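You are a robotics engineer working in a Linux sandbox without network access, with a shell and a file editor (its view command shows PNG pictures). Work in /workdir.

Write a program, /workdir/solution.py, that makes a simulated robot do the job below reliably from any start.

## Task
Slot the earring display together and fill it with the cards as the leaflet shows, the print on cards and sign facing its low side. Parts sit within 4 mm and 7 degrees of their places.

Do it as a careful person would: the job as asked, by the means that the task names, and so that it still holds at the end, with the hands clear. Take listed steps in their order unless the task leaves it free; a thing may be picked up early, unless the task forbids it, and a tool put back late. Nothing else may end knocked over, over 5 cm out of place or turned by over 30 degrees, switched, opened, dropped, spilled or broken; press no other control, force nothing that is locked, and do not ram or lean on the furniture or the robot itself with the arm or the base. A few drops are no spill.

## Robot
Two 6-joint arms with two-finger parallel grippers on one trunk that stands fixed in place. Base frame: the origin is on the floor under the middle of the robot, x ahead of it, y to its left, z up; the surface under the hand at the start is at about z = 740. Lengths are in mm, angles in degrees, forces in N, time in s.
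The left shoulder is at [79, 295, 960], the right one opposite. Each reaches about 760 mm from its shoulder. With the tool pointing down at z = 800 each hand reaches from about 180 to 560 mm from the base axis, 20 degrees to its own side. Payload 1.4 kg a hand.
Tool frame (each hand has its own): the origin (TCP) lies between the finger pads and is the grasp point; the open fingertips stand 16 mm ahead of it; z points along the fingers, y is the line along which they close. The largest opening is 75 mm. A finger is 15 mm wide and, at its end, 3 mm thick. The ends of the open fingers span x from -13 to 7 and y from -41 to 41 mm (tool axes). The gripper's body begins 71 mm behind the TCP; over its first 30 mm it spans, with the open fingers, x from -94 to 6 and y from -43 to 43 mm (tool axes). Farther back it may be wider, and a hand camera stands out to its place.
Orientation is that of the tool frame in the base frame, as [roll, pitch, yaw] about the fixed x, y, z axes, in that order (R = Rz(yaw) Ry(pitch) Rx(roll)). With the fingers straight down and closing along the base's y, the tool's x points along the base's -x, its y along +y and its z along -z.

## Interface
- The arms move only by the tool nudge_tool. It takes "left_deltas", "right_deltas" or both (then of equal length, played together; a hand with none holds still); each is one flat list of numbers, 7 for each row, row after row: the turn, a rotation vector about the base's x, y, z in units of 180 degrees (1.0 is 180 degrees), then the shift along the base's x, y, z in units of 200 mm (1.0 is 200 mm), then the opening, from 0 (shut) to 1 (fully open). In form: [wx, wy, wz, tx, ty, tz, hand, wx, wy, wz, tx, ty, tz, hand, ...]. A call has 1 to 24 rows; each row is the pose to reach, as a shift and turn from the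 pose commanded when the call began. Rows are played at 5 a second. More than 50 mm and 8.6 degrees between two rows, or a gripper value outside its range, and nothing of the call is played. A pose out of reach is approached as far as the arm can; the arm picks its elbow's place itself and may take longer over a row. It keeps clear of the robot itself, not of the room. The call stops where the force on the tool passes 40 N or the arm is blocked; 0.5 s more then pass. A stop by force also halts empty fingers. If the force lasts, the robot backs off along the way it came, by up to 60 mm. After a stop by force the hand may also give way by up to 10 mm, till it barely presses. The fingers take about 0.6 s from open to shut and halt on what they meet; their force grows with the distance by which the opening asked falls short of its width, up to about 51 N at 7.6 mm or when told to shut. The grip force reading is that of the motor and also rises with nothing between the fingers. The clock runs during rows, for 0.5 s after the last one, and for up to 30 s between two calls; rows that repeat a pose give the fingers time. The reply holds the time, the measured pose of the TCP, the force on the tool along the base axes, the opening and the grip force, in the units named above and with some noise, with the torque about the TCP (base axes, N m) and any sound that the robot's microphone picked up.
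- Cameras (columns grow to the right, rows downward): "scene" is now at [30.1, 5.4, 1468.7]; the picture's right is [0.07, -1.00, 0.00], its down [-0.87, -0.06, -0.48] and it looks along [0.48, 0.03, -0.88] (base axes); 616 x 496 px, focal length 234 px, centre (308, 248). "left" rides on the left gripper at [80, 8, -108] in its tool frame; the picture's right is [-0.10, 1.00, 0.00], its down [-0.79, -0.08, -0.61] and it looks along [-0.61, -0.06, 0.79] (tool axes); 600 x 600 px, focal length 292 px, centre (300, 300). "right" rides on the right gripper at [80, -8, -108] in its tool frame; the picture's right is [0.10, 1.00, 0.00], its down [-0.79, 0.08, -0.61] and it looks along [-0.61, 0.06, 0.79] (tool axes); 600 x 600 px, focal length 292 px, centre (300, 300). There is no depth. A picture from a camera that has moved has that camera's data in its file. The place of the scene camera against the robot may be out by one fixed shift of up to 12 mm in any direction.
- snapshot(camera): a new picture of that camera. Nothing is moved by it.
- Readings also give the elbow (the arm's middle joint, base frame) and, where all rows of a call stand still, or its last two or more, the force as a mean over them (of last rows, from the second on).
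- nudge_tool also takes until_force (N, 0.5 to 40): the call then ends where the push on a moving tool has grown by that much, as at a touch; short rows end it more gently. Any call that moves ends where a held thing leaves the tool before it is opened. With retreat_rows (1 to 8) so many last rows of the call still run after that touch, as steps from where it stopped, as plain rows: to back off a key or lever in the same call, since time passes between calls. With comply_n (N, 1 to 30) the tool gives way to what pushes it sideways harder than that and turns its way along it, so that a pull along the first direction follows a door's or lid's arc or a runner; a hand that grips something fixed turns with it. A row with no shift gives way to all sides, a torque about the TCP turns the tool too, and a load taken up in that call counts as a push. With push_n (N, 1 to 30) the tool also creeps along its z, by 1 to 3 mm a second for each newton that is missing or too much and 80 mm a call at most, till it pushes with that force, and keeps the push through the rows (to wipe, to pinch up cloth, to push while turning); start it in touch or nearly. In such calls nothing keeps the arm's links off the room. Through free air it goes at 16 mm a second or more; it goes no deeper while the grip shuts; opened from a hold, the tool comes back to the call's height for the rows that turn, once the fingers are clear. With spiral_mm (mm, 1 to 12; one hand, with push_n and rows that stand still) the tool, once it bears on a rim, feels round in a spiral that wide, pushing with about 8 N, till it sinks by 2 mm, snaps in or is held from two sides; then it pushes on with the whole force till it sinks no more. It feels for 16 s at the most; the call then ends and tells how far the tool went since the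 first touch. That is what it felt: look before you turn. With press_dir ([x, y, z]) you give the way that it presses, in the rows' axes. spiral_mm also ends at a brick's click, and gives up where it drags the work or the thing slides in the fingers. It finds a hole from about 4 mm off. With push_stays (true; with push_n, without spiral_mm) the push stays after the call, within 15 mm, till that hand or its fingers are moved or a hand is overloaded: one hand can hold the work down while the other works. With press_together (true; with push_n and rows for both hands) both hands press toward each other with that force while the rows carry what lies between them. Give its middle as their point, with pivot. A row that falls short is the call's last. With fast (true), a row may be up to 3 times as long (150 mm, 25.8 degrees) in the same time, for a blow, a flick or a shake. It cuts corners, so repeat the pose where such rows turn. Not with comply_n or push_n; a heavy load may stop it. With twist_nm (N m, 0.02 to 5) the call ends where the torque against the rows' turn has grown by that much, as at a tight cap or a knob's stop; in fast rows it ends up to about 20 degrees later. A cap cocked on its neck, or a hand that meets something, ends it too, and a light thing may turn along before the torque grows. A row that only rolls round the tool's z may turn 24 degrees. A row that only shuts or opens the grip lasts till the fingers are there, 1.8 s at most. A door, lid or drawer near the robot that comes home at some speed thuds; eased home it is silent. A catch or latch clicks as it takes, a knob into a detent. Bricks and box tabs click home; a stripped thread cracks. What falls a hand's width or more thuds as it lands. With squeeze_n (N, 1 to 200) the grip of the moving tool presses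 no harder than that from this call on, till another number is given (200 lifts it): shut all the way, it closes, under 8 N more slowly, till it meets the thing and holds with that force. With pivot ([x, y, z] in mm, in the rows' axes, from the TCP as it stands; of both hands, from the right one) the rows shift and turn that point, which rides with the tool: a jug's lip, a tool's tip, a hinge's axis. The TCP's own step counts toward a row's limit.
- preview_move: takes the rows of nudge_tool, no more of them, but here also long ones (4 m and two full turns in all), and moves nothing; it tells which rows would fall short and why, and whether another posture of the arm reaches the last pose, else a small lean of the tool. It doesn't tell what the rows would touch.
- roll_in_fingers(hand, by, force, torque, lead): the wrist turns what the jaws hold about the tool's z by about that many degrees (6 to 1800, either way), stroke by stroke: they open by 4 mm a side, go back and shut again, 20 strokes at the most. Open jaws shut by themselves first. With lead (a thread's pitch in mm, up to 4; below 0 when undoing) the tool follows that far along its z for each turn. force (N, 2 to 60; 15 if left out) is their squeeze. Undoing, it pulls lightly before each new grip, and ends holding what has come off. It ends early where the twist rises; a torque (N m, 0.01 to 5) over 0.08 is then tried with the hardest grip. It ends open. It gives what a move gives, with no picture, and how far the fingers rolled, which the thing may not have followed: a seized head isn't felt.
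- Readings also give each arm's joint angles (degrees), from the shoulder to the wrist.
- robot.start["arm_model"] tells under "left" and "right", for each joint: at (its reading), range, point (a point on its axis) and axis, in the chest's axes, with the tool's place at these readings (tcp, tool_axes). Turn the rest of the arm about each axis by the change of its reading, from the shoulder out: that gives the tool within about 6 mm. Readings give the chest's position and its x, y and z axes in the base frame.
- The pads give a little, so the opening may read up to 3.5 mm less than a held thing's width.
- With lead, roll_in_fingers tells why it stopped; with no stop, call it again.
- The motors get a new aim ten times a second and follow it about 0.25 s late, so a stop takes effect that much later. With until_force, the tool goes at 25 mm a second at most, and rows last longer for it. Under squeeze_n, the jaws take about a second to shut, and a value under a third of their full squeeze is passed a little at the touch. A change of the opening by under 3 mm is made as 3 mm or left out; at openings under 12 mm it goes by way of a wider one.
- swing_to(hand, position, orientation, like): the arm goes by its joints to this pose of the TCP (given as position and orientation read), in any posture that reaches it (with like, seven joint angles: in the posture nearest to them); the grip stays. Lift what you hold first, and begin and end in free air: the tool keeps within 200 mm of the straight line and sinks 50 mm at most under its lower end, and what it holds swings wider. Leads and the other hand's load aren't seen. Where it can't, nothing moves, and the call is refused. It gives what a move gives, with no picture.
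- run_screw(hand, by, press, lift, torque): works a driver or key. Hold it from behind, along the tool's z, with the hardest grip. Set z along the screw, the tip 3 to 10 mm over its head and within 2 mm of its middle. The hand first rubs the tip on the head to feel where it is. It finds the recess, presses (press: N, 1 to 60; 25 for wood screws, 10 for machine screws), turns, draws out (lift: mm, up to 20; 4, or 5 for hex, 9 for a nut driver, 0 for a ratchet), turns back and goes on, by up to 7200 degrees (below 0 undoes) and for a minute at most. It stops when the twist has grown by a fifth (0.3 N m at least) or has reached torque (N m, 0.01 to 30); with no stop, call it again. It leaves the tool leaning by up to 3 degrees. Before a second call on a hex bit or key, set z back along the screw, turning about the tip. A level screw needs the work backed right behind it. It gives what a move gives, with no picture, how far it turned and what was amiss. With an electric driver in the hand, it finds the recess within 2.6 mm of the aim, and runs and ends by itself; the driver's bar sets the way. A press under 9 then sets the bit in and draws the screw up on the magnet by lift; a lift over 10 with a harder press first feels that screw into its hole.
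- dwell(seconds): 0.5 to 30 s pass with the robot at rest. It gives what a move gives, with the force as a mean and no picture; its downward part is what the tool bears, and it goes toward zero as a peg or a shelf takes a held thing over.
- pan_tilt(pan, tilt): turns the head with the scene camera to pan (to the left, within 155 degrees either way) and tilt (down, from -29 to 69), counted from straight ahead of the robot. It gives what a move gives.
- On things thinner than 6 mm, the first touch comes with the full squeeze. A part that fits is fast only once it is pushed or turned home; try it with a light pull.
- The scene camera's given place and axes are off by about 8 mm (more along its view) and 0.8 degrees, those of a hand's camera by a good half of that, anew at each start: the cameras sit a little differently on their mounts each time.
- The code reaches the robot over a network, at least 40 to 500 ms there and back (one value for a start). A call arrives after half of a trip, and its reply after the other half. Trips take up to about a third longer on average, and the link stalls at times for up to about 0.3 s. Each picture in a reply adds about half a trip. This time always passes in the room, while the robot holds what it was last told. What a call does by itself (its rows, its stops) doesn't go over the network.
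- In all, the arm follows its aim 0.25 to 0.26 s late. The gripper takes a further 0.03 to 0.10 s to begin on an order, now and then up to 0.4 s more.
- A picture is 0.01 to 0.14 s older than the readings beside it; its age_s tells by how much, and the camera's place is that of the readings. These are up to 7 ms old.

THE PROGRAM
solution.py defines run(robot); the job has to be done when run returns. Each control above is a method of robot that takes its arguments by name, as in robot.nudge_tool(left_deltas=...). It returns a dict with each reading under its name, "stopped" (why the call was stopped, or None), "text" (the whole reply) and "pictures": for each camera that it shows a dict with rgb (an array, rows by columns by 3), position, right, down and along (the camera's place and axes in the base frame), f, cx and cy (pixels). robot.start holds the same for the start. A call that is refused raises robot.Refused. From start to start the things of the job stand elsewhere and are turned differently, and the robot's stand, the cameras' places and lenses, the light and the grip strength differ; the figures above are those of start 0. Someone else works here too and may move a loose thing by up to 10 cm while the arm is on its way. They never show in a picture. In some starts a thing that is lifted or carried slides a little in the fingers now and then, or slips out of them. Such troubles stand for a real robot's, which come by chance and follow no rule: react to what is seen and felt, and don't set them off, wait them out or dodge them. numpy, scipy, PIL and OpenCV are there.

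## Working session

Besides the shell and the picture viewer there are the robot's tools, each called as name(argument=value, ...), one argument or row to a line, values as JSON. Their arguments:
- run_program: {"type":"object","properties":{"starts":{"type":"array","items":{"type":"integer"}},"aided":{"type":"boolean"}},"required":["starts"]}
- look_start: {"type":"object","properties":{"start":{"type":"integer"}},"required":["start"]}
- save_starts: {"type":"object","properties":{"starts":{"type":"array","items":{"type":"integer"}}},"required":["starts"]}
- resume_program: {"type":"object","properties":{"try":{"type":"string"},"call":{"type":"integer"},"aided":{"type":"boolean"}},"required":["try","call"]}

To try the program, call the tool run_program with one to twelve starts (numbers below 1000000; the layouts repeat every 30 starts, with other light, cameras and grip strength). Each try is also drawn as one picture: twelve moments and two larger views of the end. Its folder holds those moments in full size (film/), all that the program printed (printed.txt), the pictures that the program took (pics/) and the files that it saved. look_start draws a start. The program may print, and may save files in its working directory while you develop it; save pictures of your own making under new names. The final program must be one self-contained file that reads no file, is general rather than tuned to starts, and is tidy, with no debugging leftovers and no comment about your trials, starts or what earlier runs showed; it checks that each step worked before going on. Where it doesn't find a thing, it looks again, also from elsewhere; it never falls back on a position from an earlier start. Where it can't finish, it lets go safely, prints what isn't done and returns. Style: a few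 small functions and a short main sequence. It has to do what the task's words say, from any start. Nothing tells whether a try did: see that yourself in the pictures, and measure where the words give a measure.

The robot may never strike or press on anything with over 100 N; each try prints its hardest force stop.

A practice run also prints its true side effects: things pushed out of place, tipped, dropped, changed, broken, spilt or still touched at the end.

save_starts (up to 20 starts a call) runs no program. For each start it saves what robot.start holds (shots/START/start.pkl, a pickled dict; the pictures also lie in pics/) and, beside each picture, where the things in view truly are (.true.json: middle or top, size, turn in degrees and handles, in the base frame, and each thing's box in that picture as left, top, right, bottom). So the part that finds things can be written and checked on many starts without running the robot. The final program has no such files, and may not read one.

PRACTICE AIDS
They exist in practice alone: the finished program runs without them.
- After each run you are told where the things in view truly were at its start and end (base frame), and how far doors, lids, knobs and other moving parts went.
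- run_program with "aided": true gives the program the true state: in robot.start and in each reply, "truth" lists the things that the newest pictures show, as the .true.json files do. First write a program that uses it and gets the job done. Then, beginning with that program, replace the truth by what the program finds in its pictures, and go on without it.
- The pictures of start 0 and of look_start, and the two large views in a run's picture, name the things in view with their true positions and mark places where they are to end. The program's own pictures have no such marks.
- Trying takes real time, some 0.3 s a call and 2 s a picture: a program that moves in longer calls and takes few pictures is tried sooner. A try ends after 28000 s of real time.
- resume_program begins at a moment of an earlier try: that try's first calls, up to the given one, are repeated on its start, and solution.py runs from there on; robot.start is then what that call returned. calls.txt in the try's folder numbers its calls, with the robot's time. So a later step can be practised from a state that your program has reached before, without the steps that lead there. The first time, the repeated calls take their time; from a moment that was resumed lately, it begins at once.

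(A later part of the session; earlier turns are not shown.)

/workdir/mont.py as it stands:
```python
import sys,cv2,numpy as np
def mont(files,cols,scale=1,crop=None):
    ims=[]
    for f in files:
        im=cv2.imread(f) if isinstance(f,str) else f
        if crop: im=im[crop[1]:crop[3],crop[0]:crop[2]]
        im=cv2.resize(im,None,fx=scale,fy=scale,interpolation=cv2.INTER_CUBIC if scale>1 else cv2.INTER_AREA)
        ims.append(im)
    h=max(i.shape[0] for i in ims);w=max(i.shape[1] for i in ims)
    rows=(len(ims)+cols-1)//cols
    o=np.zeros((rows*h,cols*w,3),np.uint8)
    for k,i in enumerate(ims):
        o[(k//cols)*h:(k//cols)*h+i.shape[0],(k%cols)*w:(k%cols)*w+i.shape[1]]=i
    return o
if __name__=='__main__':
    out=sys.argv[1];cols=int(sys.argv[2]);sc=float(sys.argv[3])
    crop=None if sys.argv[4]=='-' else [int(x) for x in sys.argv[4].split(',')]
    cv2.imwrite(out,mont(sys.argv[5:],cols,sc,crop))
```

```bash
cd /workdir && cat src/p5_bench.py; ls runs/053_start175/pics | grep png | sort -n | awk -F_ '$1>150 && $1<460' | tr '\n' ' '
```

```text
# ---------------------------------------------------------------- the work place

PLATE = np.array([block((-75, 160), (-420, 420), (788, 895))])
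SHOULDERS = np.array([block((15, 110), (y - 50, y + 50), (895, 1060)) for y in (-300, 300)])
FREE = 18.0
# how far a thing may shift: on the table, in the fingers, when it has fallen, and in a slot
LYING = np.array([1, 1, 0.003, 0.001, 0.001, 0.4])
PINCHED = np.array([0.6, 0.1, 0.6, 0.2, 0.8, 0.15])
SLID = np.array([8, 0.4, 4, 0.8, 4, 0.6])
ROUGHLY = np.array([2.5, 2.5, 2.5, 5, 5, 5])
HEAVED = np.array([0.3, 0.2, 3, 0.5, 1, 0.1])
SLOTTED = {SIDE: np.array([0.2, 0.15, 0.3, 0.9, 0.2, 0.1]), RAIL: np.array([0.6, 0.2, 0.5, 0.6, 0.25, 0.1]),
           CARD: np.array([0.3, 0.2, 0.3, 1.5, 0.3, 0.4]), SIGN: np.array([0.6, 0.3, 0.3, 1.0, 0.15, 0.15])}


class Bench:
    """The robot, the things that it has found, and the ways between them."""

    def __init__(self, robot):
        self.robot, self.belief, self.random = robot, Belief(), np.random.default_rng(0)
        self.table = Frame(self.belief, None, pose(z=TABLE_Z), (0, 0, 2, 0.1, 0.1, 0))
        self.floor = Frame(self.belief, self.table, np.eye(4), np.zeros(6))  # what has fallen lies on this, any way round
        self.arms = self.left, self.right = [Arm(robot, self.belief, name) for name in ("left", "right")]
        self.head = Frame(self.belief, None, np.eye(4), (7, 7, 11, 0.6, 0.6, 0.6))
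        self.things, self.seats, self.free, self.heights = [], {}, None, np.full(CELLS.shape[:2], TABLE_Z)
        self.margin, self.edge, self.unseen = 40.0, 0.0, []
        pictures = robot.start["pictures"]
        self.head.local = camera_read(pictures["scene"])
        self.casts = {name: colour_cast(pictures[name], camera, self.screens(camera))
                      for name, camera in [("scene", self.head)] + [(arm.name, arm.camera) for arm in self.arms]}
        for arm in self.arms:
            self.belief.observe(self.table, arm, inv(self.table.pose) @ arm.pose, np.diag([0.06, 0.06, 0.06, 0, 0, 0]))
            fit(View(pictures[arm.name], arm.camera, self.casts[arm.name]), arm.fingers, NOTHING)

    def other(self, arm):
        return self.right if arm is self.left else self.left

    def solids(self, *without):
        standing = [t.solids for t in self.things if t not in without and t.parent not in self.arms]
        return np.concatenate([PLATE] + standing)

    def clearance(self, arm, without=(), extra=NOTHING, alone=False):
        """A function that tells how far the arm, at some joint angles with some hand, is from everything."""
        fixed = np.concatenate([self.solids(*without), extra])
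        other = np.concatenate([self.other(arm).solids, self.other(arm).claim])

        def clear(q, hand):
            body = arm.body(q, hand)
            points = np.concatenate([body.reshape(-1, 3), body.mean(1)])
            least = min(gap(body, fixed, 50), gap(body[:-1], SHOULDERS, 50), (points[:, 2] - self.heights[cell_of(points)]).min())
            if body[:-2, :, 0].min() < PLATE[..., 0].max() + 60:
                least = min(least, gap(body[:-2], moved(arm.misreading(q), PLATE), 50) - 5)
            return least if alone else min(least, gap(body, other, 75) - 25)
        return clear

    # ---- looking

    def view(self, arm=None):
        """A new picture from a hand, once it has come to rest, or from the head."""
        if arm:
            arm.read(self.robot.dwell(seconds=0.5))
            return View(self.robot.snapshot(camera=arm.name)["pictures"][arm.name], arm.camera, self.casts[arm.name])
        picture = self.robot.snapshot(camera="scene")["pictures"]["scene"]
        self.head.local = camera_read(picture)
        return View(picture, self.head, self.casts["scene"])

    def screens(self, camera, *without):
        bodies = [a.solids[:-3] if a.camera is camera else a.solids for a in self.arms]
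        return np.concatenate([self.solids(*without)] + bodies)

    def drop(self, part):
        """Count a part as fallen."""
        self.things.remove(part)
        self.seats.pop(part, None)
        part.put(self.floor, inv(self.floor.pose) @ part.pose, ROUGHLY)

    def slack(self, thing):
        return LYING if thing.parent is self.table else PINCHED if thing.parent in self.arms else SLOTTED.get(thing.shape, LYING)

    def touch(self, bearer, hard=1.0):
        """Allow for a thing, and all that stands on it, having shifted a little."""
        for thing in self.things:
            if thing.bearer is bearer:
                self.belief.fade(thing.index, 1 if thing is bearer else 0.9, self.slack(thing) * (hard if thing is bearer else 1))

    def look(self, view):
        """Fit all things in a picture, the surest and plainest first; gives the share of each that was found."""
        def plain(thing):
            outline = Outline(view, thing.shape, inv(view.camera.pose) @ thing.pose, NOTHING)
            return thing.parent is self.table, len(outline.pixels) * thing.shape.size[1] * (3 if thing.shape is BASE else 1)
        for arm in self.arms:
            if view.camera is arm.camera and arm.opening > 25 and not arm.held:
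                fit(view, arm.fingers, NOTHING, 0.6)
        for thing in self.things:
            if thing.parent is self.table:
                thing.doubt(LYING * (0.2 if thing.shape is BASE else 0.5))
        shares = {thing: fit(view, thing, self.screens(view.camera), loose=SLID if thing.parent in self.arms else 4 * self.slack(thing))
                  for thing in sorted(self.things, key=plain, reverse=True) if thing.colour}
        self.unseen = [thing for thing in self.unseen if (shares.get(thing) or 0) < 0.45]
        return shares

    def haze(self, camera, thing, anchors, solids):
        """How unsure a thing would be against the anchors after a picture from this camera pose."""
        def information(t):
            own = Outline(Lens(), t.shape, inv(camera) @ t.pose, moved(inv(t.pose), solids)).information(0.6)[1]
            back = adjoint(inv(t.pose) @ thing.pose)
            return back.T @ own @ back
        loose = inv(sum(map(information, anchors)) + np.diag([0.3, 0.3, 0.3, 3, 3, 3])) if anchors else np.zeros((6, 6))
        seen = information(thing)
        return inv(inv(np.eye(6) + seen @ loose) @ seen + 0.1 * np.eye(6)).diagonal()

    def viewpoints(self, arm, middle, front, count):
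        """Random joint angles from which the hand's camera sees a point, if need be from a front, clear of everything."""
        clear, hand, found = self.clearance(arm), arm.hand, []
        least = (-180, min(15, (930 - middle[2]) / 4), 170, -30, -28, 14) if self.margin == FREE else (-180, 30, 270, -30, -28, 14)
        for turn, slope, far, roll, across, up in self.random.uniform(least, (180, 75, 380, 30, 28, 36), (3000, 6)):
            sight = pose(*middle, rz=turn) @ pose(ry=90 + slope) @ pose(z=-far, rz=90 + roll)
            q = arm.joints(sight @ pose(rx=-up) @ pose(ry=across) @ inv(arm.camera.seat))
            if arm.leeway(q) > 4 and (front is None or sight[:3, 2] @ front < -0.6) and clear(q, hand) > self.margin + 5:
                found.append(q)
                if len(found) == count:
                    break
        return found

    def watch(self, arm, thing, anchors=(), elsewhere=False, front=None):
        """Take the hand's camera to where it sees a thing well, unless it does already."""
        middle, weights = thing.solids.mean((0, 1)), (1, 1, 1, 0.3, 1, 1)
        solids, now = np.concatenate([self.solids(), self.other(arm).solids]), arm.true_q

        def cost(q):
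            screens = np.concatenate([solids, arm.body(q, arm.hand)[:-3]])
            way = norm(q - now)
            haze = np.sqrt(self.haze(arm.tool(q) @ arm.camera.seat, thing, anchors, screens) @ weights)
            return haze * (1 + way / 500) * (3 if elsewhere and way < 35 else 1) * (0.7 if way == 0 else 1)
        options = self.viewpoints(arm, middle, front, 40) + [now] * (not elsewhere)
        for q in sorted(options, key=cost)[:6]:
            way = [] if q is now else self.route(arm, q)
            if way is not None:
                return self.go(arm, way)
        raise Trouble(f"no way to look at the {thing.name}")

    # ---- moving

    def wander(self, arm, q, towards):
        """Joint angles a random step on: up and in towards the shoulder, or part of the way to others."""
        if self.random.random() < 0.5:
            return q + (towards - q) * self.random.uniform(0, 0.7, 6) + self.random.normal((0, -5, 0, 0, 0, 0), 7)
        tool = arm.tool(q)
        inward = unit((arm.shoulder - tool)[:3, 3] * (1, 1, 0)) * self.random.uniform(-0.1, 1.2)
        return arm.joints(pose(*self.random.uniform(15, 130) * (inward + self.random.normal((0, 0, 1), 0.2))) @ tool)

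    def route(self, arm, goal):
        """Joint angles that lead the arm to a goal clear of everything, by a wide margin and with its load over the table if it can; or None."""
        clear, hand = self.clearance(arm), arm.hand
        ends = [(arm.tool(q), clear(q, hand)) for q in (arm.true_q, goal)]

        def passable(q):
            here = arm.tool(q)[:3, 3]
            need = min(margin, *(max(room - 3, min(room - 0.5, 3)) + 0.15 * norm(here - tool[:3, 3]) for tool, room in ends))
            return here[0] > min(edge + 90, *(tool[0, 3] - 8 for tool, _ in ends)) and clear(q, hand) >= need

        def joined(a, b):
            dense = arm.steps(a, b, 16)[::-1]
            return all(map(passable, dense[0::4] + dense[2::4] + dense[1::2]))

        def shortened(way):
            far = next((k for k in range(len(way) - 1, 1, -1) if joined(way[0], way[k])), 1)
            return way[far:] if far == len(way) - 1 else [way[far]] + shortened(way[far:])
        wide = max(self.margin, 32)
        for margin, edge, tries in [(wide, self.edge, 150)] * bool(arm.held) + [(wide, -999, 150), (self.margin, -999, 900)]:
            if joined(arm.true_q, goal):
                return [goal]
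            trees = [[arm.true_q]], [[goal]]
            for k in range(tries):
                own, other = trees[k % 2], trees[1 - k % 2]
                branch = own[self.random.integers(len(own))]
                q = self.wander(arm, branch[-1], other[0][0])
                if arm.leeway(q) > 2 and joined(branch[-1], q):
                    own.append(branch + [q])
                    near = min(other, key=lambda b: norm(b[-1] - q))
                    if joined(q, near[-1]):
                        return shortened(near + own[-1][::-1] if k % 2 else own[-1] + near[::-1])
        return None

    def go(self, arm, way):
        if way:
            arm.recount()
            arm.follow([q for q in way for _ in range(2)][:-1])

    def travel(self, arm, goal, then=(), stay=False):
        """Go to a goal; unless it is to stay, the other arm makes way if it is too near there or at the joint angles that follow."""
        other = self.other(arm)
        crowded = not stay and any(gap(arm.body(q, arm.hand), other.solids, 70) < 25 + FREE for q in [goal, *then])
        way = None if crowded else self.route(arm, goal)
        if way is None and not stay and norm(other.true_q - other.rest) > 10:
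            self.go(other, self.route(other, other.rest))
            way = self.route(arm, goal)
        if way is None:
            raise Trouble(f"no free way for the {arm.name} arm")
        self.go(arm, way)

    def park(self):
        for arm in self.arms:
            if norm(arm.true_q - arm.rest) > 10:
                self.travel(arm, arm.rest)

    def way_out(self, arm, clear, tool, hand, rise=0.0):
        """Joint angles from a tool pose, first risen upright, out to free air; and the least room on that way."""
        inward = unit((arm.shoulder - tool)[:3, 3] * (1, 1, 0))
        best = None, -99.0
        for direction in unit(np.array([(0, 0, 1), (0, 0, 1) - tool[:3, 2], 0.45 * inward + (0, 0, 1), -tool[:3, 2]])):
            way, least = [], 99.0
            for length in range(0, 150, 8):
                way.append(arm.joints(pose(*direction * length) @ raised(tool, rise)))
                room = clear(way[-1], hand)
                least = min(least, arm.leeway(way[-1]), room + max(4 - length / 4, 0))
                if least <= best[1] or least < 0:
                    break
                if room > FREE - length / 16 and length >= 16:
                    best = way, least
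                    break
            if best[1] > 5:
                break
        return best
156_left.png 158_right.png 162_left.png 164_right.png 170_left.png 172_right.png 178_right.png 181_right.png 192_left.png 194_right.png 199_left.png 201_right.png 207_left.png 209_right.png 222_scene.png 224_scene.png 228_right.png 232_right.png 237_right.png 240_right.png 247_left.png 250_right.png 255_left.png 257_right.png 261_left.png 264_right.png 270_left.png 272_right.png 276_left.png 278_right.png 283_left.png 285_right.png 289_left.png 291_right.png 296_left.png 298_right.png 302_left.png 304_right.png 312_left.png 314_right.png 318_left.png 321_right.png 325_left.png 327_right.png 333_left.png 335_right.png 338_left.png 341_right.png 345_left.png 347_right.png 351_left.png 353_right.png 357_left.png 359_right.png 365_left.png 367_right.png 370_left.png 372_right.png 379_left.png 381_right.png 385_left.png 387_right.png 392_left.png 394_right.png 398_left.png 400_right.png 404_left.png 406_right.png 412_left.png 415_right.png 418_left.png 420_right.png 426_left.png 428_right.png 432_left.png 434_right.png 438_left.png 441_right.png 447_left.png 449_right.png 452_left.png 454_right.png 
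```

run_program(
  starts=[175,174,179,181,170],
)

```text
start 175: the program ran to its end; ended at 1708 s after 1019 calls; force stops 0; side effects: none; picture: runs/054_start175/film.png
truly, at the start (base frame, mm): display base middle [477.0, -23.0, 751.0], turned -39.0 degrees; stepped side middle [452.0, -281.0, 834.0], turned -96.0 degrees; stepped side middle [447.0, -332.0, 834.0], turned -96.0 degrees; slotted rail middle [258.0, 240.0, 749.0], turned -90.0 degrees; slotted rail middle [243.0, -28.0, 749.0], turned 100.0 degrees; slotted rail middle [308.0, 101.0, 749.0], turned -90.0 degrees; green earring card middle [507.0, 279.0, 775.0], turned -87.0 degrees; green earring card middle [446.0, 342.0, 775.0], turned -87.0 degrees; green earring card middle [568.0, 215.0, 775.0], turned -87.0 degrees; yellow earring card middle [452.0, 210.0, 775.0], turned -87.0 degrees; yellow earring card middle [562.0, 347.0, 775.0], turned -87.0 degrees; yellow earring card middle [504.0, 344.0, 775.0], turned -87.0 degrees; red earring card middle [565.0, 281.0, 775.0], turned -87.0 degrees; red earring card middle [510.0, 213.0, 775.0], turned -87.0 degrees; red earring card middle [449.0, 276.0, 775.0], turned -87.0 degrees; blue sign middle [457.0, -229.0, 768.0], turned 174.0 degrees
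truly, at the end (base frame, mm): display base middle [418.0, -17.0, 751.0], turned -93.0 degrees; stepped side middle [422.0, 82.0, 836.0], turned -93.0 degrees; stepped side middle [413.0, -116.0, 836.0], turned -93.0 degrees; slotted rail middle [409.0, -16.0, 811.0], turned -93.0 degrees; slotted rail middle [453.0, -19.0, 841.0], turned 87.0 degrees; slotted rail middle [366.0, -14.0, 781.0], turned 87.0 degrees; green earring card middle [364.0, 47.0, 809.0], turned -93.0 degrees; green earring card middle [363.0, -14.0, 809.0], turned -93.0 degrees; green earring card middle [358.0, -76.0, 809.0], turned -93.0 degrees; yellow earring card middle [405.0, -16.0, 839.0], turned -93.0 degrees; yellow earring card middle [409.0, 46.0, 839.0], turned -93.0 degrees; yellow earring card middle [402.0, -78.0, 839.0], turned -93.0 degrees; red earring card middle [454.0, 44.0, 869.0], turned -93.0 degrees; red earring card middle [449.0, -18.0, 869.0], turned -93.0 degrees; red earring card middle [448.0, -80.0, 869.0], turned -93.0 degrees; blue sign middle [480.0, -19.0, 932.0], turned -93.0 degrees
done t 1708 real 2076 []

start 174: the program ran to its end; ended at 1987 s after 1139 calls; force stops 0; side effects: none; picture: runs/054_start174/film.png
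truly, at the start (base frame, mm): display base middle [469.0, 56.0, 751.0], turned -89.0 degrees; stepped side middle [459.0, -227.0, 834.0], turned -79.0 degrees; stepped side middle [468.0, -278.0, 834.0], turned -79.0 degrees; slotted rail middle [292.0, 311.0, 749.0], turned -90.0 degrees; slotted rail middle [588.0, 20.0, 749.0], turned 91.0 degrees; slotted rail middle [348.0, 151.0, 749.0], turned -92.0 degrees; green earring card middle [532.0, 319.0, 775.0], turned -82.0 degrees; green earring card middle [465.0, 376.0, 775.0], turned -82.0 degrees; green earring card middle [598.0, 261.0, 775.0], turned -82.0 degrees; yellow earring card middle [483.0, 245.0, 775.0], turned -82.0 degrees; yellow earring card middle [580.0, 392.0, 775.0], turned -82.0 degrees; yellow earring card middle [523.0, 384.0, 775.0], turned -82.0 degrees; red earring card middle [589.0, 326.0, 775.0], turned -82.0 degrees; red earring card middle [541.0, 253.0, 775.0], turned -82.0 degrees; red earring card middle [474.0, 311.0, 775.0], turned -82.0 degrees; blue sign middle [449.0, -175.0, 768.0], turned -169.0 degrees
truly, at the end (base frame, mm): display base middle [383.0, 29.0, 751.0], turned -90.0 degrees; stepped side middle [384.0, 129.0, 836.0], turned -90.0 degrees; stepped side middle [383.0, -69.0, 836.0], turned -90.0 degrees; slotted rail middle [419.0, 29.0, 841.0], turned -90.0 degrees; slotted rail middle [331.0, 29.0, 781.0], turned 90.0 degrees; slotted rail middle [375.0, 29.0, 811.0], turned -90.0 degrees; green earring card middle [327.0, 30.0, 809.0], turned -90.0 degrees; green earring card middle [327.0, -33.0, 809.0], turned -90.0 degrees; green earring card middle [327.0, 91.0, 809.0], turned -90.0 degrees; yellow earring card middle [371.0, -32.0, 839.0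], turned -90.0 degrees; yellow earring card middle [375.0, 91.0, 839.0], turned -90.0 degrees; yellow earring card middle [375.0, 29.0, 839.0], turned -90.0 degrees; red earring card middle [417.0, -32.0, 869.0], turned -90.0 degrees; red earring card middle [415.0, 30.0, 869.0], turned -90.0 degrees; red earring card middle [416.0, 92.0, 869.0], turned -90.0 degrees; blue sign middle [445.0, 31.0, 932.0], turned -90.0 degrees
done t 1987 real 2263 []

start 179: the program ran to its end; ended at 2202 s after 1335 calls; force stops 0; side effects: none; picture: runs/054_start179/film.png
truly, at the start (base frame, mm): display base middle [482.0, 22.0, 751.0], turned -3.0 degrees; stepped side middle [402.0, -210.0, 834.0], turned -76.0 degrees; stepped side middle [415.0, -260.0, 834.0], turned -76.0 degrees; slotted rail middle [565.0, 426.0, 749.0], turned -2.0 degrees; slotted rail middle [234.0, 118.0, 749.0], turned -84.0 degrees; slotted rail middle [329.0, 41.0, 749.0], turned -94.0 degrees; green earring card middle [449.0, 247.0, 775.0], turned -83.0 degrees; green earring card middle [383.0, 306.0, 775.0], turned -83.0 degrees; green earring card middle [514.0, 189.0, 775.0], turned -83.0 degrees; yellow earring card middle [399.0, 175.0, 775.0], turned -83.0 degrees; yellow earring card middle [498.0, 320.0, 775.0], turned -83.0 degrees; yellow earring card middle [441.0, 313.0, 775.0], turned -83.0 degrees; red earring card middle [506.0, 255.0, 775.0], turned -83.0 degrees; red earring card middle [457.0, 182.0, 775.0], turned -83.0 degrees; red earring card middle [391.0, 240.0, 775.0], turned -83.0 degrees; blue sign middle [389.0, -159.0, 768.0], turned -166.0 degrees
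truly, at the end (base frame, mm): display base middle [345.0, 10.0, 751.0], turned 71.0 degrees; stepped side middle [376.0, 102.0, 836.0], turned -109.0 degrees; stepped side middle [312.0, -85.0, 836.0], turned -109.0 degrees; slotted rail middle [296.0, 26.0, 782.0], turned -109.0 degrees; slotted rail middle [337.0, 12.0, 811.0], turned 71.0 degrees; slotted rail middle [378.0, -3.0, 841.0], turned -109.0 degrees; green earring card middle [296.0, 27.0, 810.0], turned -109.0 degrees; green earring card middle [275.0, -32.0, 810.0], turned -109.0 degrees; green earring card middle [313.0, 86.0, 809.0], turned -109.0 degrees; yellow earring card middle [334.0, 13.0, 839.0], turned -109.0 degrees; yellow earring card middle [353.0, 72.0, 839.0], turned -109.0 degrees; yellow earring card middle [315.0, -46.0, 839.0], turned -109.0 degrees; red earring card middle [394.0, 57.0, 869.0], turned -109.0 degrees; red earring card middle [356.0, -61.0, 869.0], turned -109.0 degrees; red earring card middle [376.0, -2.0, 869.0], turned -109.0 degrees; blue sign middle [403.0, -12.0, 932.0], turned -109.0 degrees
done t 2201 real 2794 []

start 181: the program ran to its end; ended at 2397 s after 1322 calls; force stops 0; side effects: none; picture: runs/054_start181/film.png
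truly, at the start (base frame, mm): display base middle [543.0, -88.0, 751.0], turned -94.0 degrees; stepped side middle [436.0, -307.0, 834.0], turned -88.0 degrees; stepped side middle [438.0, -359.0, 834.0], turned -88.0 degrees; slotted rail middle [316.0, 239.0, 749.0], turned -105.0 degrees; slotted rail middle [282.0, -67.0, 749.0], turned -100.0 degrees; slotted rail middle [380.0, -58.0, 749.0], turned 112.0 degrees; green earring card middle [469.0, 202.0, 775.0], turned -92.0 degrees; green earring card middle [413.0, 269.0, 775.0], turned -92.0 degrees; green earring card middle [525.0, 134.0, 775.0], turned -92.0 degrees; yellow earring card middle [409.0, 138.0, 775.0], turned -92.0 degrees; yellow earring card middle [529.0, 266.0, 775.0], turned -92.0 degrees; yellow earring card middle [471.0, 268.0, 775.0], turned -92.0 degrees; red earring card middle [527.0, 200.0, 775.0], turned -92.0 degrees; red earring card middle [467.0, 136.0, 775.0], turned -92.0 degrees; red earring card middle [411.0, 204.0, 775.0], turned -92.0 degrees; blue sign middle [434.0, -256.0, 768.0], turned -178.0 degrees
truly, at the end (base frame, mm): display base middle [419.0, -89.0, 751.0], turned -96.0 degrees; stepped side middle [429.0, 9.0, 836.0], turned -96.0 degrees; stepped side middle [409.0, -190.0, 836.0], turned -96.0 degrees; slotted rail middle [367.0, -84.0, 781.0], turned 84.0 degrees; slotted rail middle [455.0, -94.0, 841.0], turned -96.0 degrees; slotted rail middle [411.0, -89.0, 811.0], turned -96.0 degrees; green earring card middle [369.0, -22.0, 809.0], turned -96.0 degrees; green earring card middle [359.0, -145.0, 809.0], turned -96.0 degrees; green earring card middle [363.0, -84.0, 809.0], turned -96.0 degrees; yellow earring card middle [401.0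, -150.0, 839.0], turned -96.0 degrees; yellow earring card middle [415.0, -26.0, 839.0], turned -96.0 degrees; yellow earring card middle [408.0, -88.0, 839.0], turned -96.0 degrees; red earring card middle [451.0, -93.0, 869.0], turned -96.0 degrees; red earring card middle [457.0, -32.0, 869.0], turned -96.0 degrees; red earring card middle [444.0, -155.0, 869.0], turned -96.0 degrees; blue sign middle [481.0, -97.0, 932.0], turned -96.0 degrees
done t 2396 real 2820 []

start 170: the program ran to its end; ended at 1761 s after 1075 calls; force stops 0; side effects: none; picture: runs/054_start170/film.png
truly, at the start (base frame, mm): display base middle [511.0, -50.0, 751.0], turned -86.0 degrees; stepped side middle [439.0, -311.0, 834.0], turned -96.0 degrees; stepped side middle [434.0, -363.0, 834.0], turned -96.0 degrees; slotted rail middle [287.0, 202.0, 749.0], turned 86.0 degrees; slotted rail middle [285.0, -42.0, 749.0], turned -83.0 degrees; slotted rail middle [348.0, -27.0, 749.0], turned -90.0 degrees; green earring card middle [505.0, 222.0, 775.0], turned -121.0 degrees; green earring card middle [489.0, 309.0, 775.0], turned -121.0 degrees; green earring card middle [521.0, 136.0, 775.0], turned -121.0 degrees; yellow earring card middle [422.0, 195.0, 775.0], turned -121.0 degrees; yellow earring card middle [589.0, 249.0, 775.0], turned -121.0 degrees; yellow earring card middle [539.0, 279.0, 775.0], turned -121.0 degrees; red earring card middle [555.0, 193.0, 775.0], turned -121.0 degrees; red earring card middle [472.0, 166.0, 775.0], turned -121.0 degrees; red earring card middle [455.0, 252.0, 775.0], turned -121.0 degrees; blue sign middle [444.0, -260.0, 768.0], turned 174.0 degrees
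truly, at the end (base frame, mm): display base middle [391.0, -64.0, 751.0], turned -89.0 degrees; stepped side middle [390.0, 34.0, 836.0], turned -89.0 degrees; stepped side middle [393.0, -164.0, 836.0], turned -89.0 degrees; slotted rail middle [383.0, -65.0, 811.0], turned 91.0 degrees; slotted rail middle [428.0, -65.0, 841.0], turned -89.0 degrees; slotted rail middle [340.0, -65.0, 781.0], turned -89.0 degrees; green earring card middle [337.0, -64.0, 809.0], turned -89.0 degrees; green earring card middle [334.0, -3.0, 809.0], turned -89.0 degrees; green earring card middle [337.0, -126.0, 809.0], turned -89.0 degrees; yellow earring card middle [380.0, -126.0, 839.0], turned -89.0 degrees; yellow earring card middle [379.0, -65.0, 839.0], turned -89.0 degrees; yellow earring card middle [379.0, -3.0, 839.0], turned -89.0 degrees; red earring card middle [423.0, -2.0, 869.0], turned -89.0 degrees; red earring card middle [423.0, -65.0, 869.0], turned -89.0 degrees; red earring card middle [424.0, -126.0, 869.0], turned -89.0 degrees; blue sign middle [454.0, -64.0, 932.0], turned -89.0 degrees
done t 1761 real 2004 []
```

```bash
cd /workdir && P=runs/053_start175/pics; python3 mont.py v/m.png 4 0.6 - $P/261_left.png $P/264_right.png $P/270_left.png $P/272_right.png $P/276_left.png $P/278_right.png $P/289_left.png $P/291_right.png $P/302_left.png $P/304_right.png $P/357_left.png $P/359_right.png; grep -E "TROUBLE|STOPPED" runs/054_*/log.txt | cut -c1-260
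```

```text
runs/054_start174/log.txt:   STOPPED 200 stopped in row 7 (left hand): the held thing left the tool; the commanded pose is now the measured one t: 393.5
runs/054_start174/log.txt:  TROUBLE the left arm was stopped: stopped in row 7 (left hand): the held thing left the tool; the commanded pose is now the measured one
runs/054_start174/log.txt:   STOPPED 313 stopped in row 6 (left hand): the held thing left the tool; the commanded pose is now the measured one t: 589.2
runs/054_start174/log.txt:  TROUBLE the left arm was stopped: stopped in row 6 (left hand): the held thing left the tool; the commanded pose is now the measured one
runs/054_start179/log.txt:  TROUBLE the right arm cannot go that far
runs/054_start179/log.txt:  TROUBLE the right arm cannot go that far
runs/054_start179/log.txt:  TROUBLE the right arm cannot go that far
runs/054_start179/log.txt:  TROUBLE the right arm cannot go that far
runs/054_start179/log.txt:  TROUBLE the left arm cannot go that far
runs/054_start179/log.txt:  TROUBLE the left arm cannot go that far
runs/054_start179/log.txt:  TROUBLE the left arm cannot go that far
runs/054_start179/log.txt:  TROUBLE the left arm cannot go that far
```

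View /workdir/v/m.png

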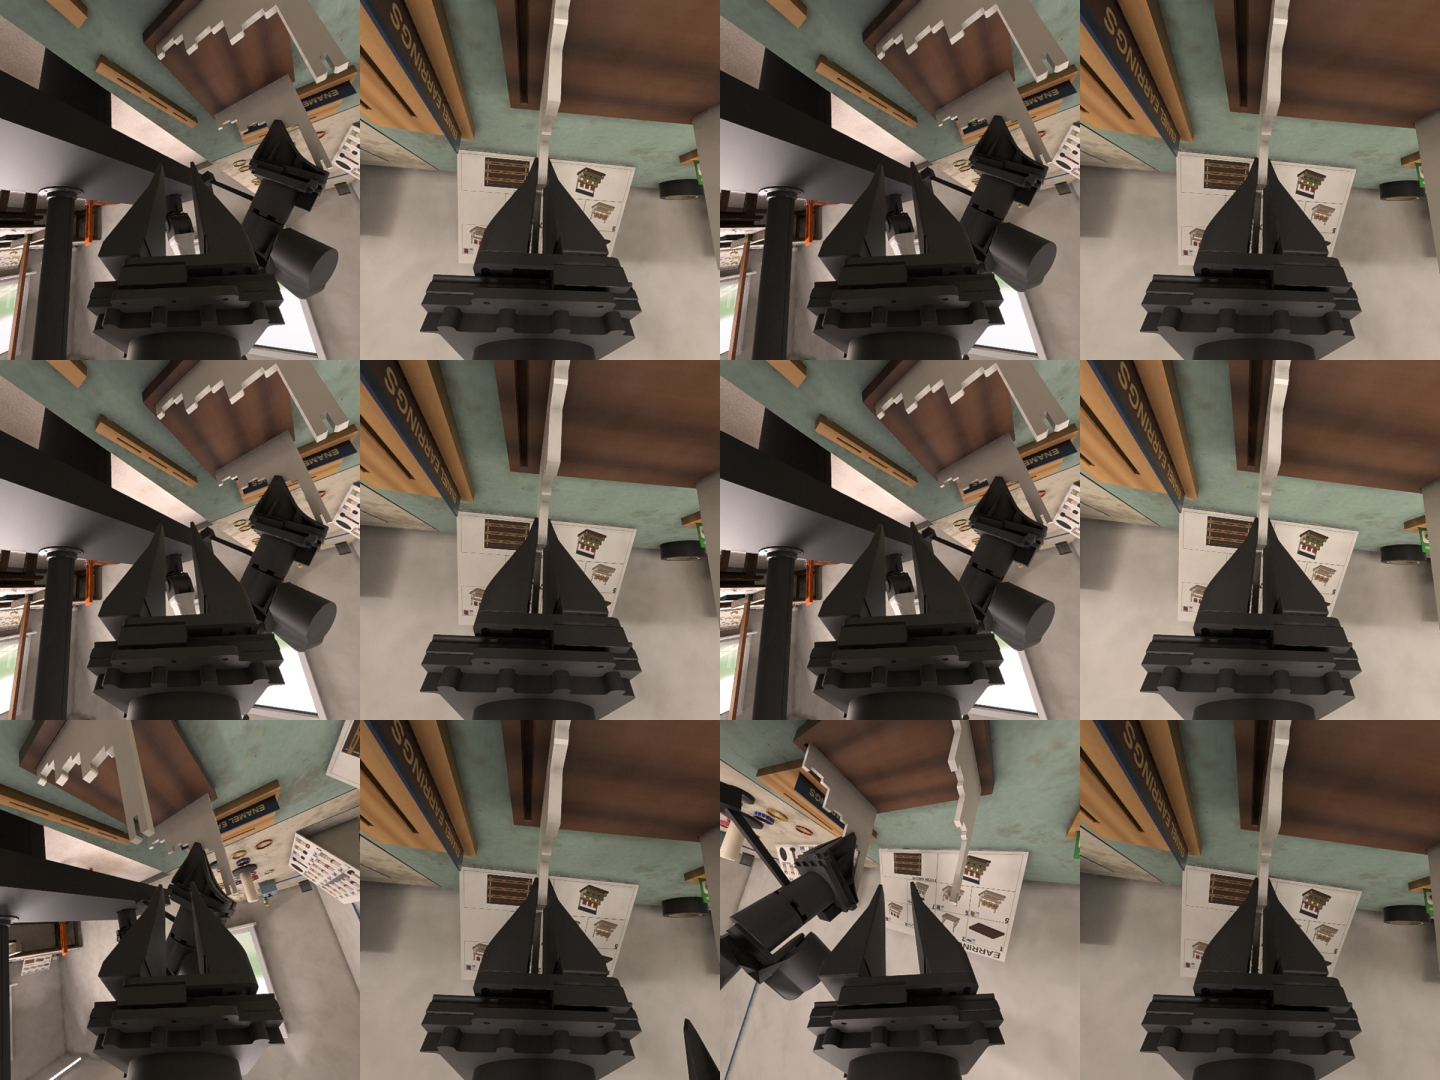

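```bash
cd /workdir && cp final_052.py solution.py; P=runs/053_start175/pics; ls $P | grep png | sort -n | awk -F_ '$1>90 && $1<160' | tr '\n' ' '; python3 mont.py v/m.png 4 0.6 - $P/170_left.png $P/172_right.png $P/192_left.png $P/194_right.png $P/199_left.png $P/201_right.png $P/207_left.png $P/209_right.png $P/222_scene.png $P/228_right.png $P/232_right.png $P/237_right.png; sed -n 150,205p runs/053_start175/calls.txt | tr '\n' ';'; cat src/p6_survey.py
```

```text
113_left.png 119_right.png 122_right.png 134_left.png 136_right.png 142_left.png 144_right.png 147_left.png 149_right.png 156_left.png 158_right.png 150 315.7 s snapshot;151 318.2 s nudge_tool;152 319.4 s dwell;153 319.6 s snapshot;154 321.8 s nudge_tool;155 323.9 s nudge_tool;156 325.2 s nudge_tool;157 326.1 s nudge_tool;158 327.6 s nudge_tool;159 330.5 s nudge_tool;160 336.1 s nudge_tool;161 337.6 s nudge_tool;162 338.8 s dwell;163 339.0 s snapshot;164 340.3 s dwell;165 340.6 s snapshot;166 342.8 s nudge_tool;167 348.8 s nudge_tool;168 350.1 s nudge_tool;169 351.3 s dwell;170 351.5 s snapshot;171 352.8 s dwell;172 353.0 s snapshot;173 355.4 s nudge_tool;174 357.4 s nudge_tool;175 359.6 s nudge_tool;176 360.8 s dwell;177 361.0 s snapshot;178 362.3 s dwell;179 362.5 s snapshot;180 364.5 s nudge_tool;181 366.2 s dwell;182 367.1 s swing_to;183 368.8 s dwell;184 369.7 s swing_to;185 371.2 s nudge_tool;186 376.8 s nudge_tool;187 379.5 s nudge_tool;188 385.0 s nudge_tool;189 387.8 s nudge_tool;190 389.0 s pan_tilt;191 389.2 s snapshot;192 390.7 s pan_tilt;193 390.9 s snapshot;194 397.2 s nudge_tool;195 399.7 s nudge_tool;196 400.9 s dwell;197 401.1 s snapshot;198 408.3 s nudge_tool;199 409.8 s nudge_tool;200 411.0 s dwell;201 411.2 s snapshot;202 414.4 s nudge_tool;203 419.7 s nudge_tool;204 420.9 s dwell;205 421.1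 s snapshot;

# ---------------------------------------------------------------- finding the parts

ROUGH = (6, 6, 0.1, 0.02, 0.02, 2.5)
SPOTS = [(190, 0), (190, 270), (190, -270), (400, 0), (400, 400), (400, -400), (620, 200), (620, -200)]


class Survey(Bench):
    """Finds the kit at the start, and again whatever has been moved."""

    def __init__(self, robot):
        super().__init__(robot)

        def loose(name, shape, colour, yaw):
            return Thing(name, shape, colour, self.table, pose(rz=yaw), np.zeros(6))
        self.base = loose("base", BASE, "walnut", -90)
        self.stand = loose("holder of the sides", SIDE_HOLDER, "wood", 0)
        self.holder = loose("card holder", CARD_HOLDER, "wood", -90)
        self.rails = [loose("rail", RAIL, "wood", 90) for _ in range(3)]
        slotted = (0.3, 0.2, 0.1, 0.7, 0.1, 0.2)
        self.sides = [Thing("side", SIDE, "white", self.stand, pose(0, y, 6), slotted) for y in (0, -52)]
        self.sign = Thing("sign", SIGN, "blue", self.stand, pose(0, 52, 6, rz=180), slotted)
        self.cards = [Thing("card", CARD, None, self.holder, pose(x, y, 6), (0.4, 0.3, 0.3, 2.5, 0.3, 0.6))
                      for y in (54.6, -3.4, -61.4) for x in (-66, 0, 66)]

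    def lying(self, place):
        """A pose laid flat on the table, as seen from the table."""
        place = inv(self.table.pose) @ place
        return pose(*place[:2, 3], rz=heading(place))

    def group(self, thing):
        """A thing and all that stands on it."""
        return [thing] + [t for t in self.sides + self.rails + self.cards + [self.sign] if t.bearer is thing is not t]

    def locate(self, view, thing):
        """Search a whole picture for a thing that lies on the table."""
        group, belief, former = self.group(thing), self.belief, (thing.parent, thing.seat)
        solids, trials = self.screens(view.camera, *group), []

        def trial(place):
            thing.put(self.table, place, 40 * LYING)
            belief.observe(view.camera, thing, belief.between(view.camera, thing)[0], np.diag([0.06, 0.06, 0, 0, 0, 0.2]))
            return fit(view, thing, np.concatenate([solids] + [t.solids for t in group])) or 0
        before = belief.x.copy(), belief.P.copy()
        for score, place in candidates(view, thing, solids):
            place = place if place[:2, 0] @ former[1][:2, 0] > 0 else place @ pose(rz=180)
            if gap(moved(self.table.pose @ place, thing.shape.solids), self.solids(*group)) > -6:
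                trials.append((trial(place) + score / 2, place))
                belief.x, belief.P = before[0].copy(), before[1].copy()
        merit, place = max(trials, key=lambda t: t[0], default=(0, None))
        if merit < 1.1:
            thing.put(*former, ROUGH)
            return False
        self.things += [t for t in group if t not in self.things]
        trial(place)
        thing.doubt(3 * LYING)
        return True

    def overview(self, pan):
        self.park()
        self.robot.pan_tilt(pan=pan, tilt=60)
        self.head.doubt((1, 1, 1, 0.1, 0.1, 0.1))
        return self.view()

    def search(self, thing):
        """Look for a thing from the head, and then from the hands all over the table."""
        if any(self.locate(self.overview(pan), thing) for pan in (0, 20, -20)):
            return
        for x, y in SPOTS:
            arm, dummy = self.arms[y < 0], Thing("table", RAIL, None, self.table, pose(x, y, rz=90), [0] * 6)
            self.watch(arm, dummy)
            view = self.view(arm)
            self.look(view)
            if self.locate(view, thing):
                return
        raise Trouble(f"the {thing.name} is nowhere to be seen")

    def confirm(self, arm, thing):
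        """Is a thing on the table still where it was? If not, find it."""
        thing.doubt(2 * LYING)
        view = self.view(arm)
        if (self.look(view)[thing] or 0) > 0.4:
            return True
        if not self.locate(view, thing):
            self.search(thing)
        return False

    def tints(self, view):
        """For each card, how much of each colour the picture shows on its upper part."""
        eye, solids, tints = view.camera.pose[:3, 3], self.screens(view.camera, *self.cards), []
        for card in self.cards:
            points = moved(card.pose, np.mgrid[-15:16:5, :1, 42:55:4].reshape(3, -1).T)
            pixels = view.project(moved(inv(view.camera.pose), points))
            others = np.concatenate([solids] + [c.solids for c in self.cards if c is not card])
            seen = ~hidden(eye, points, others) & (abs(pixels - view.centre) < view.centre).all(1)
            area = abs(unit(eye - points) @ card.pose[:3, 1]) * (view.f / norm(eye - points, axis=1)) ** 2
            tints.append([likeness(view.at(pixels[None])[0], colour) @ (seen * area) for colour in CARD_COLOURS])
        return np.array(tints)

    def survey(self):
        overview = self.overview(0)
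        for thing in (self.base, self.stand, self.holder):
            if not self.locate(overview, thing):
                self.search(thing)
                overview = self.overview(0)
        missing = [rail for rail in self.rails if not self.locate(overview, rail)]
        self.free, self.heights = lay_of_land(overview, self.solids()[1:])
        tints = self.tints(overview)
        for arm, holder in zip(self.arms, (self.holder, self.stand)):
            for thing in (holder, self.base, holder, self.base):
                self.watch(arm, thing, elsewhere=True)
                view = self.view(arm)
                self.look(view)
                tints += self.tints(view)
            self.park()
        for card, column in zip(self.cards, linear_sum_assignment(np.repeat(-unit(tints), 3, 1))[1]):
            card.colour = CARD_COLOURS[column // 3]
            card.name = card.colour + " card"
        self.margin = FREE
        for rail in missing:
            self.search(rail)

    def chart(self):
        """Map the free table, once all parts on it are known."""
        self.free, self.heights = lay_of_land(self.overview(0), self.solids()[1:])
        self.edge = np.percentile(CELLS[self.free, 0], 1)
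```

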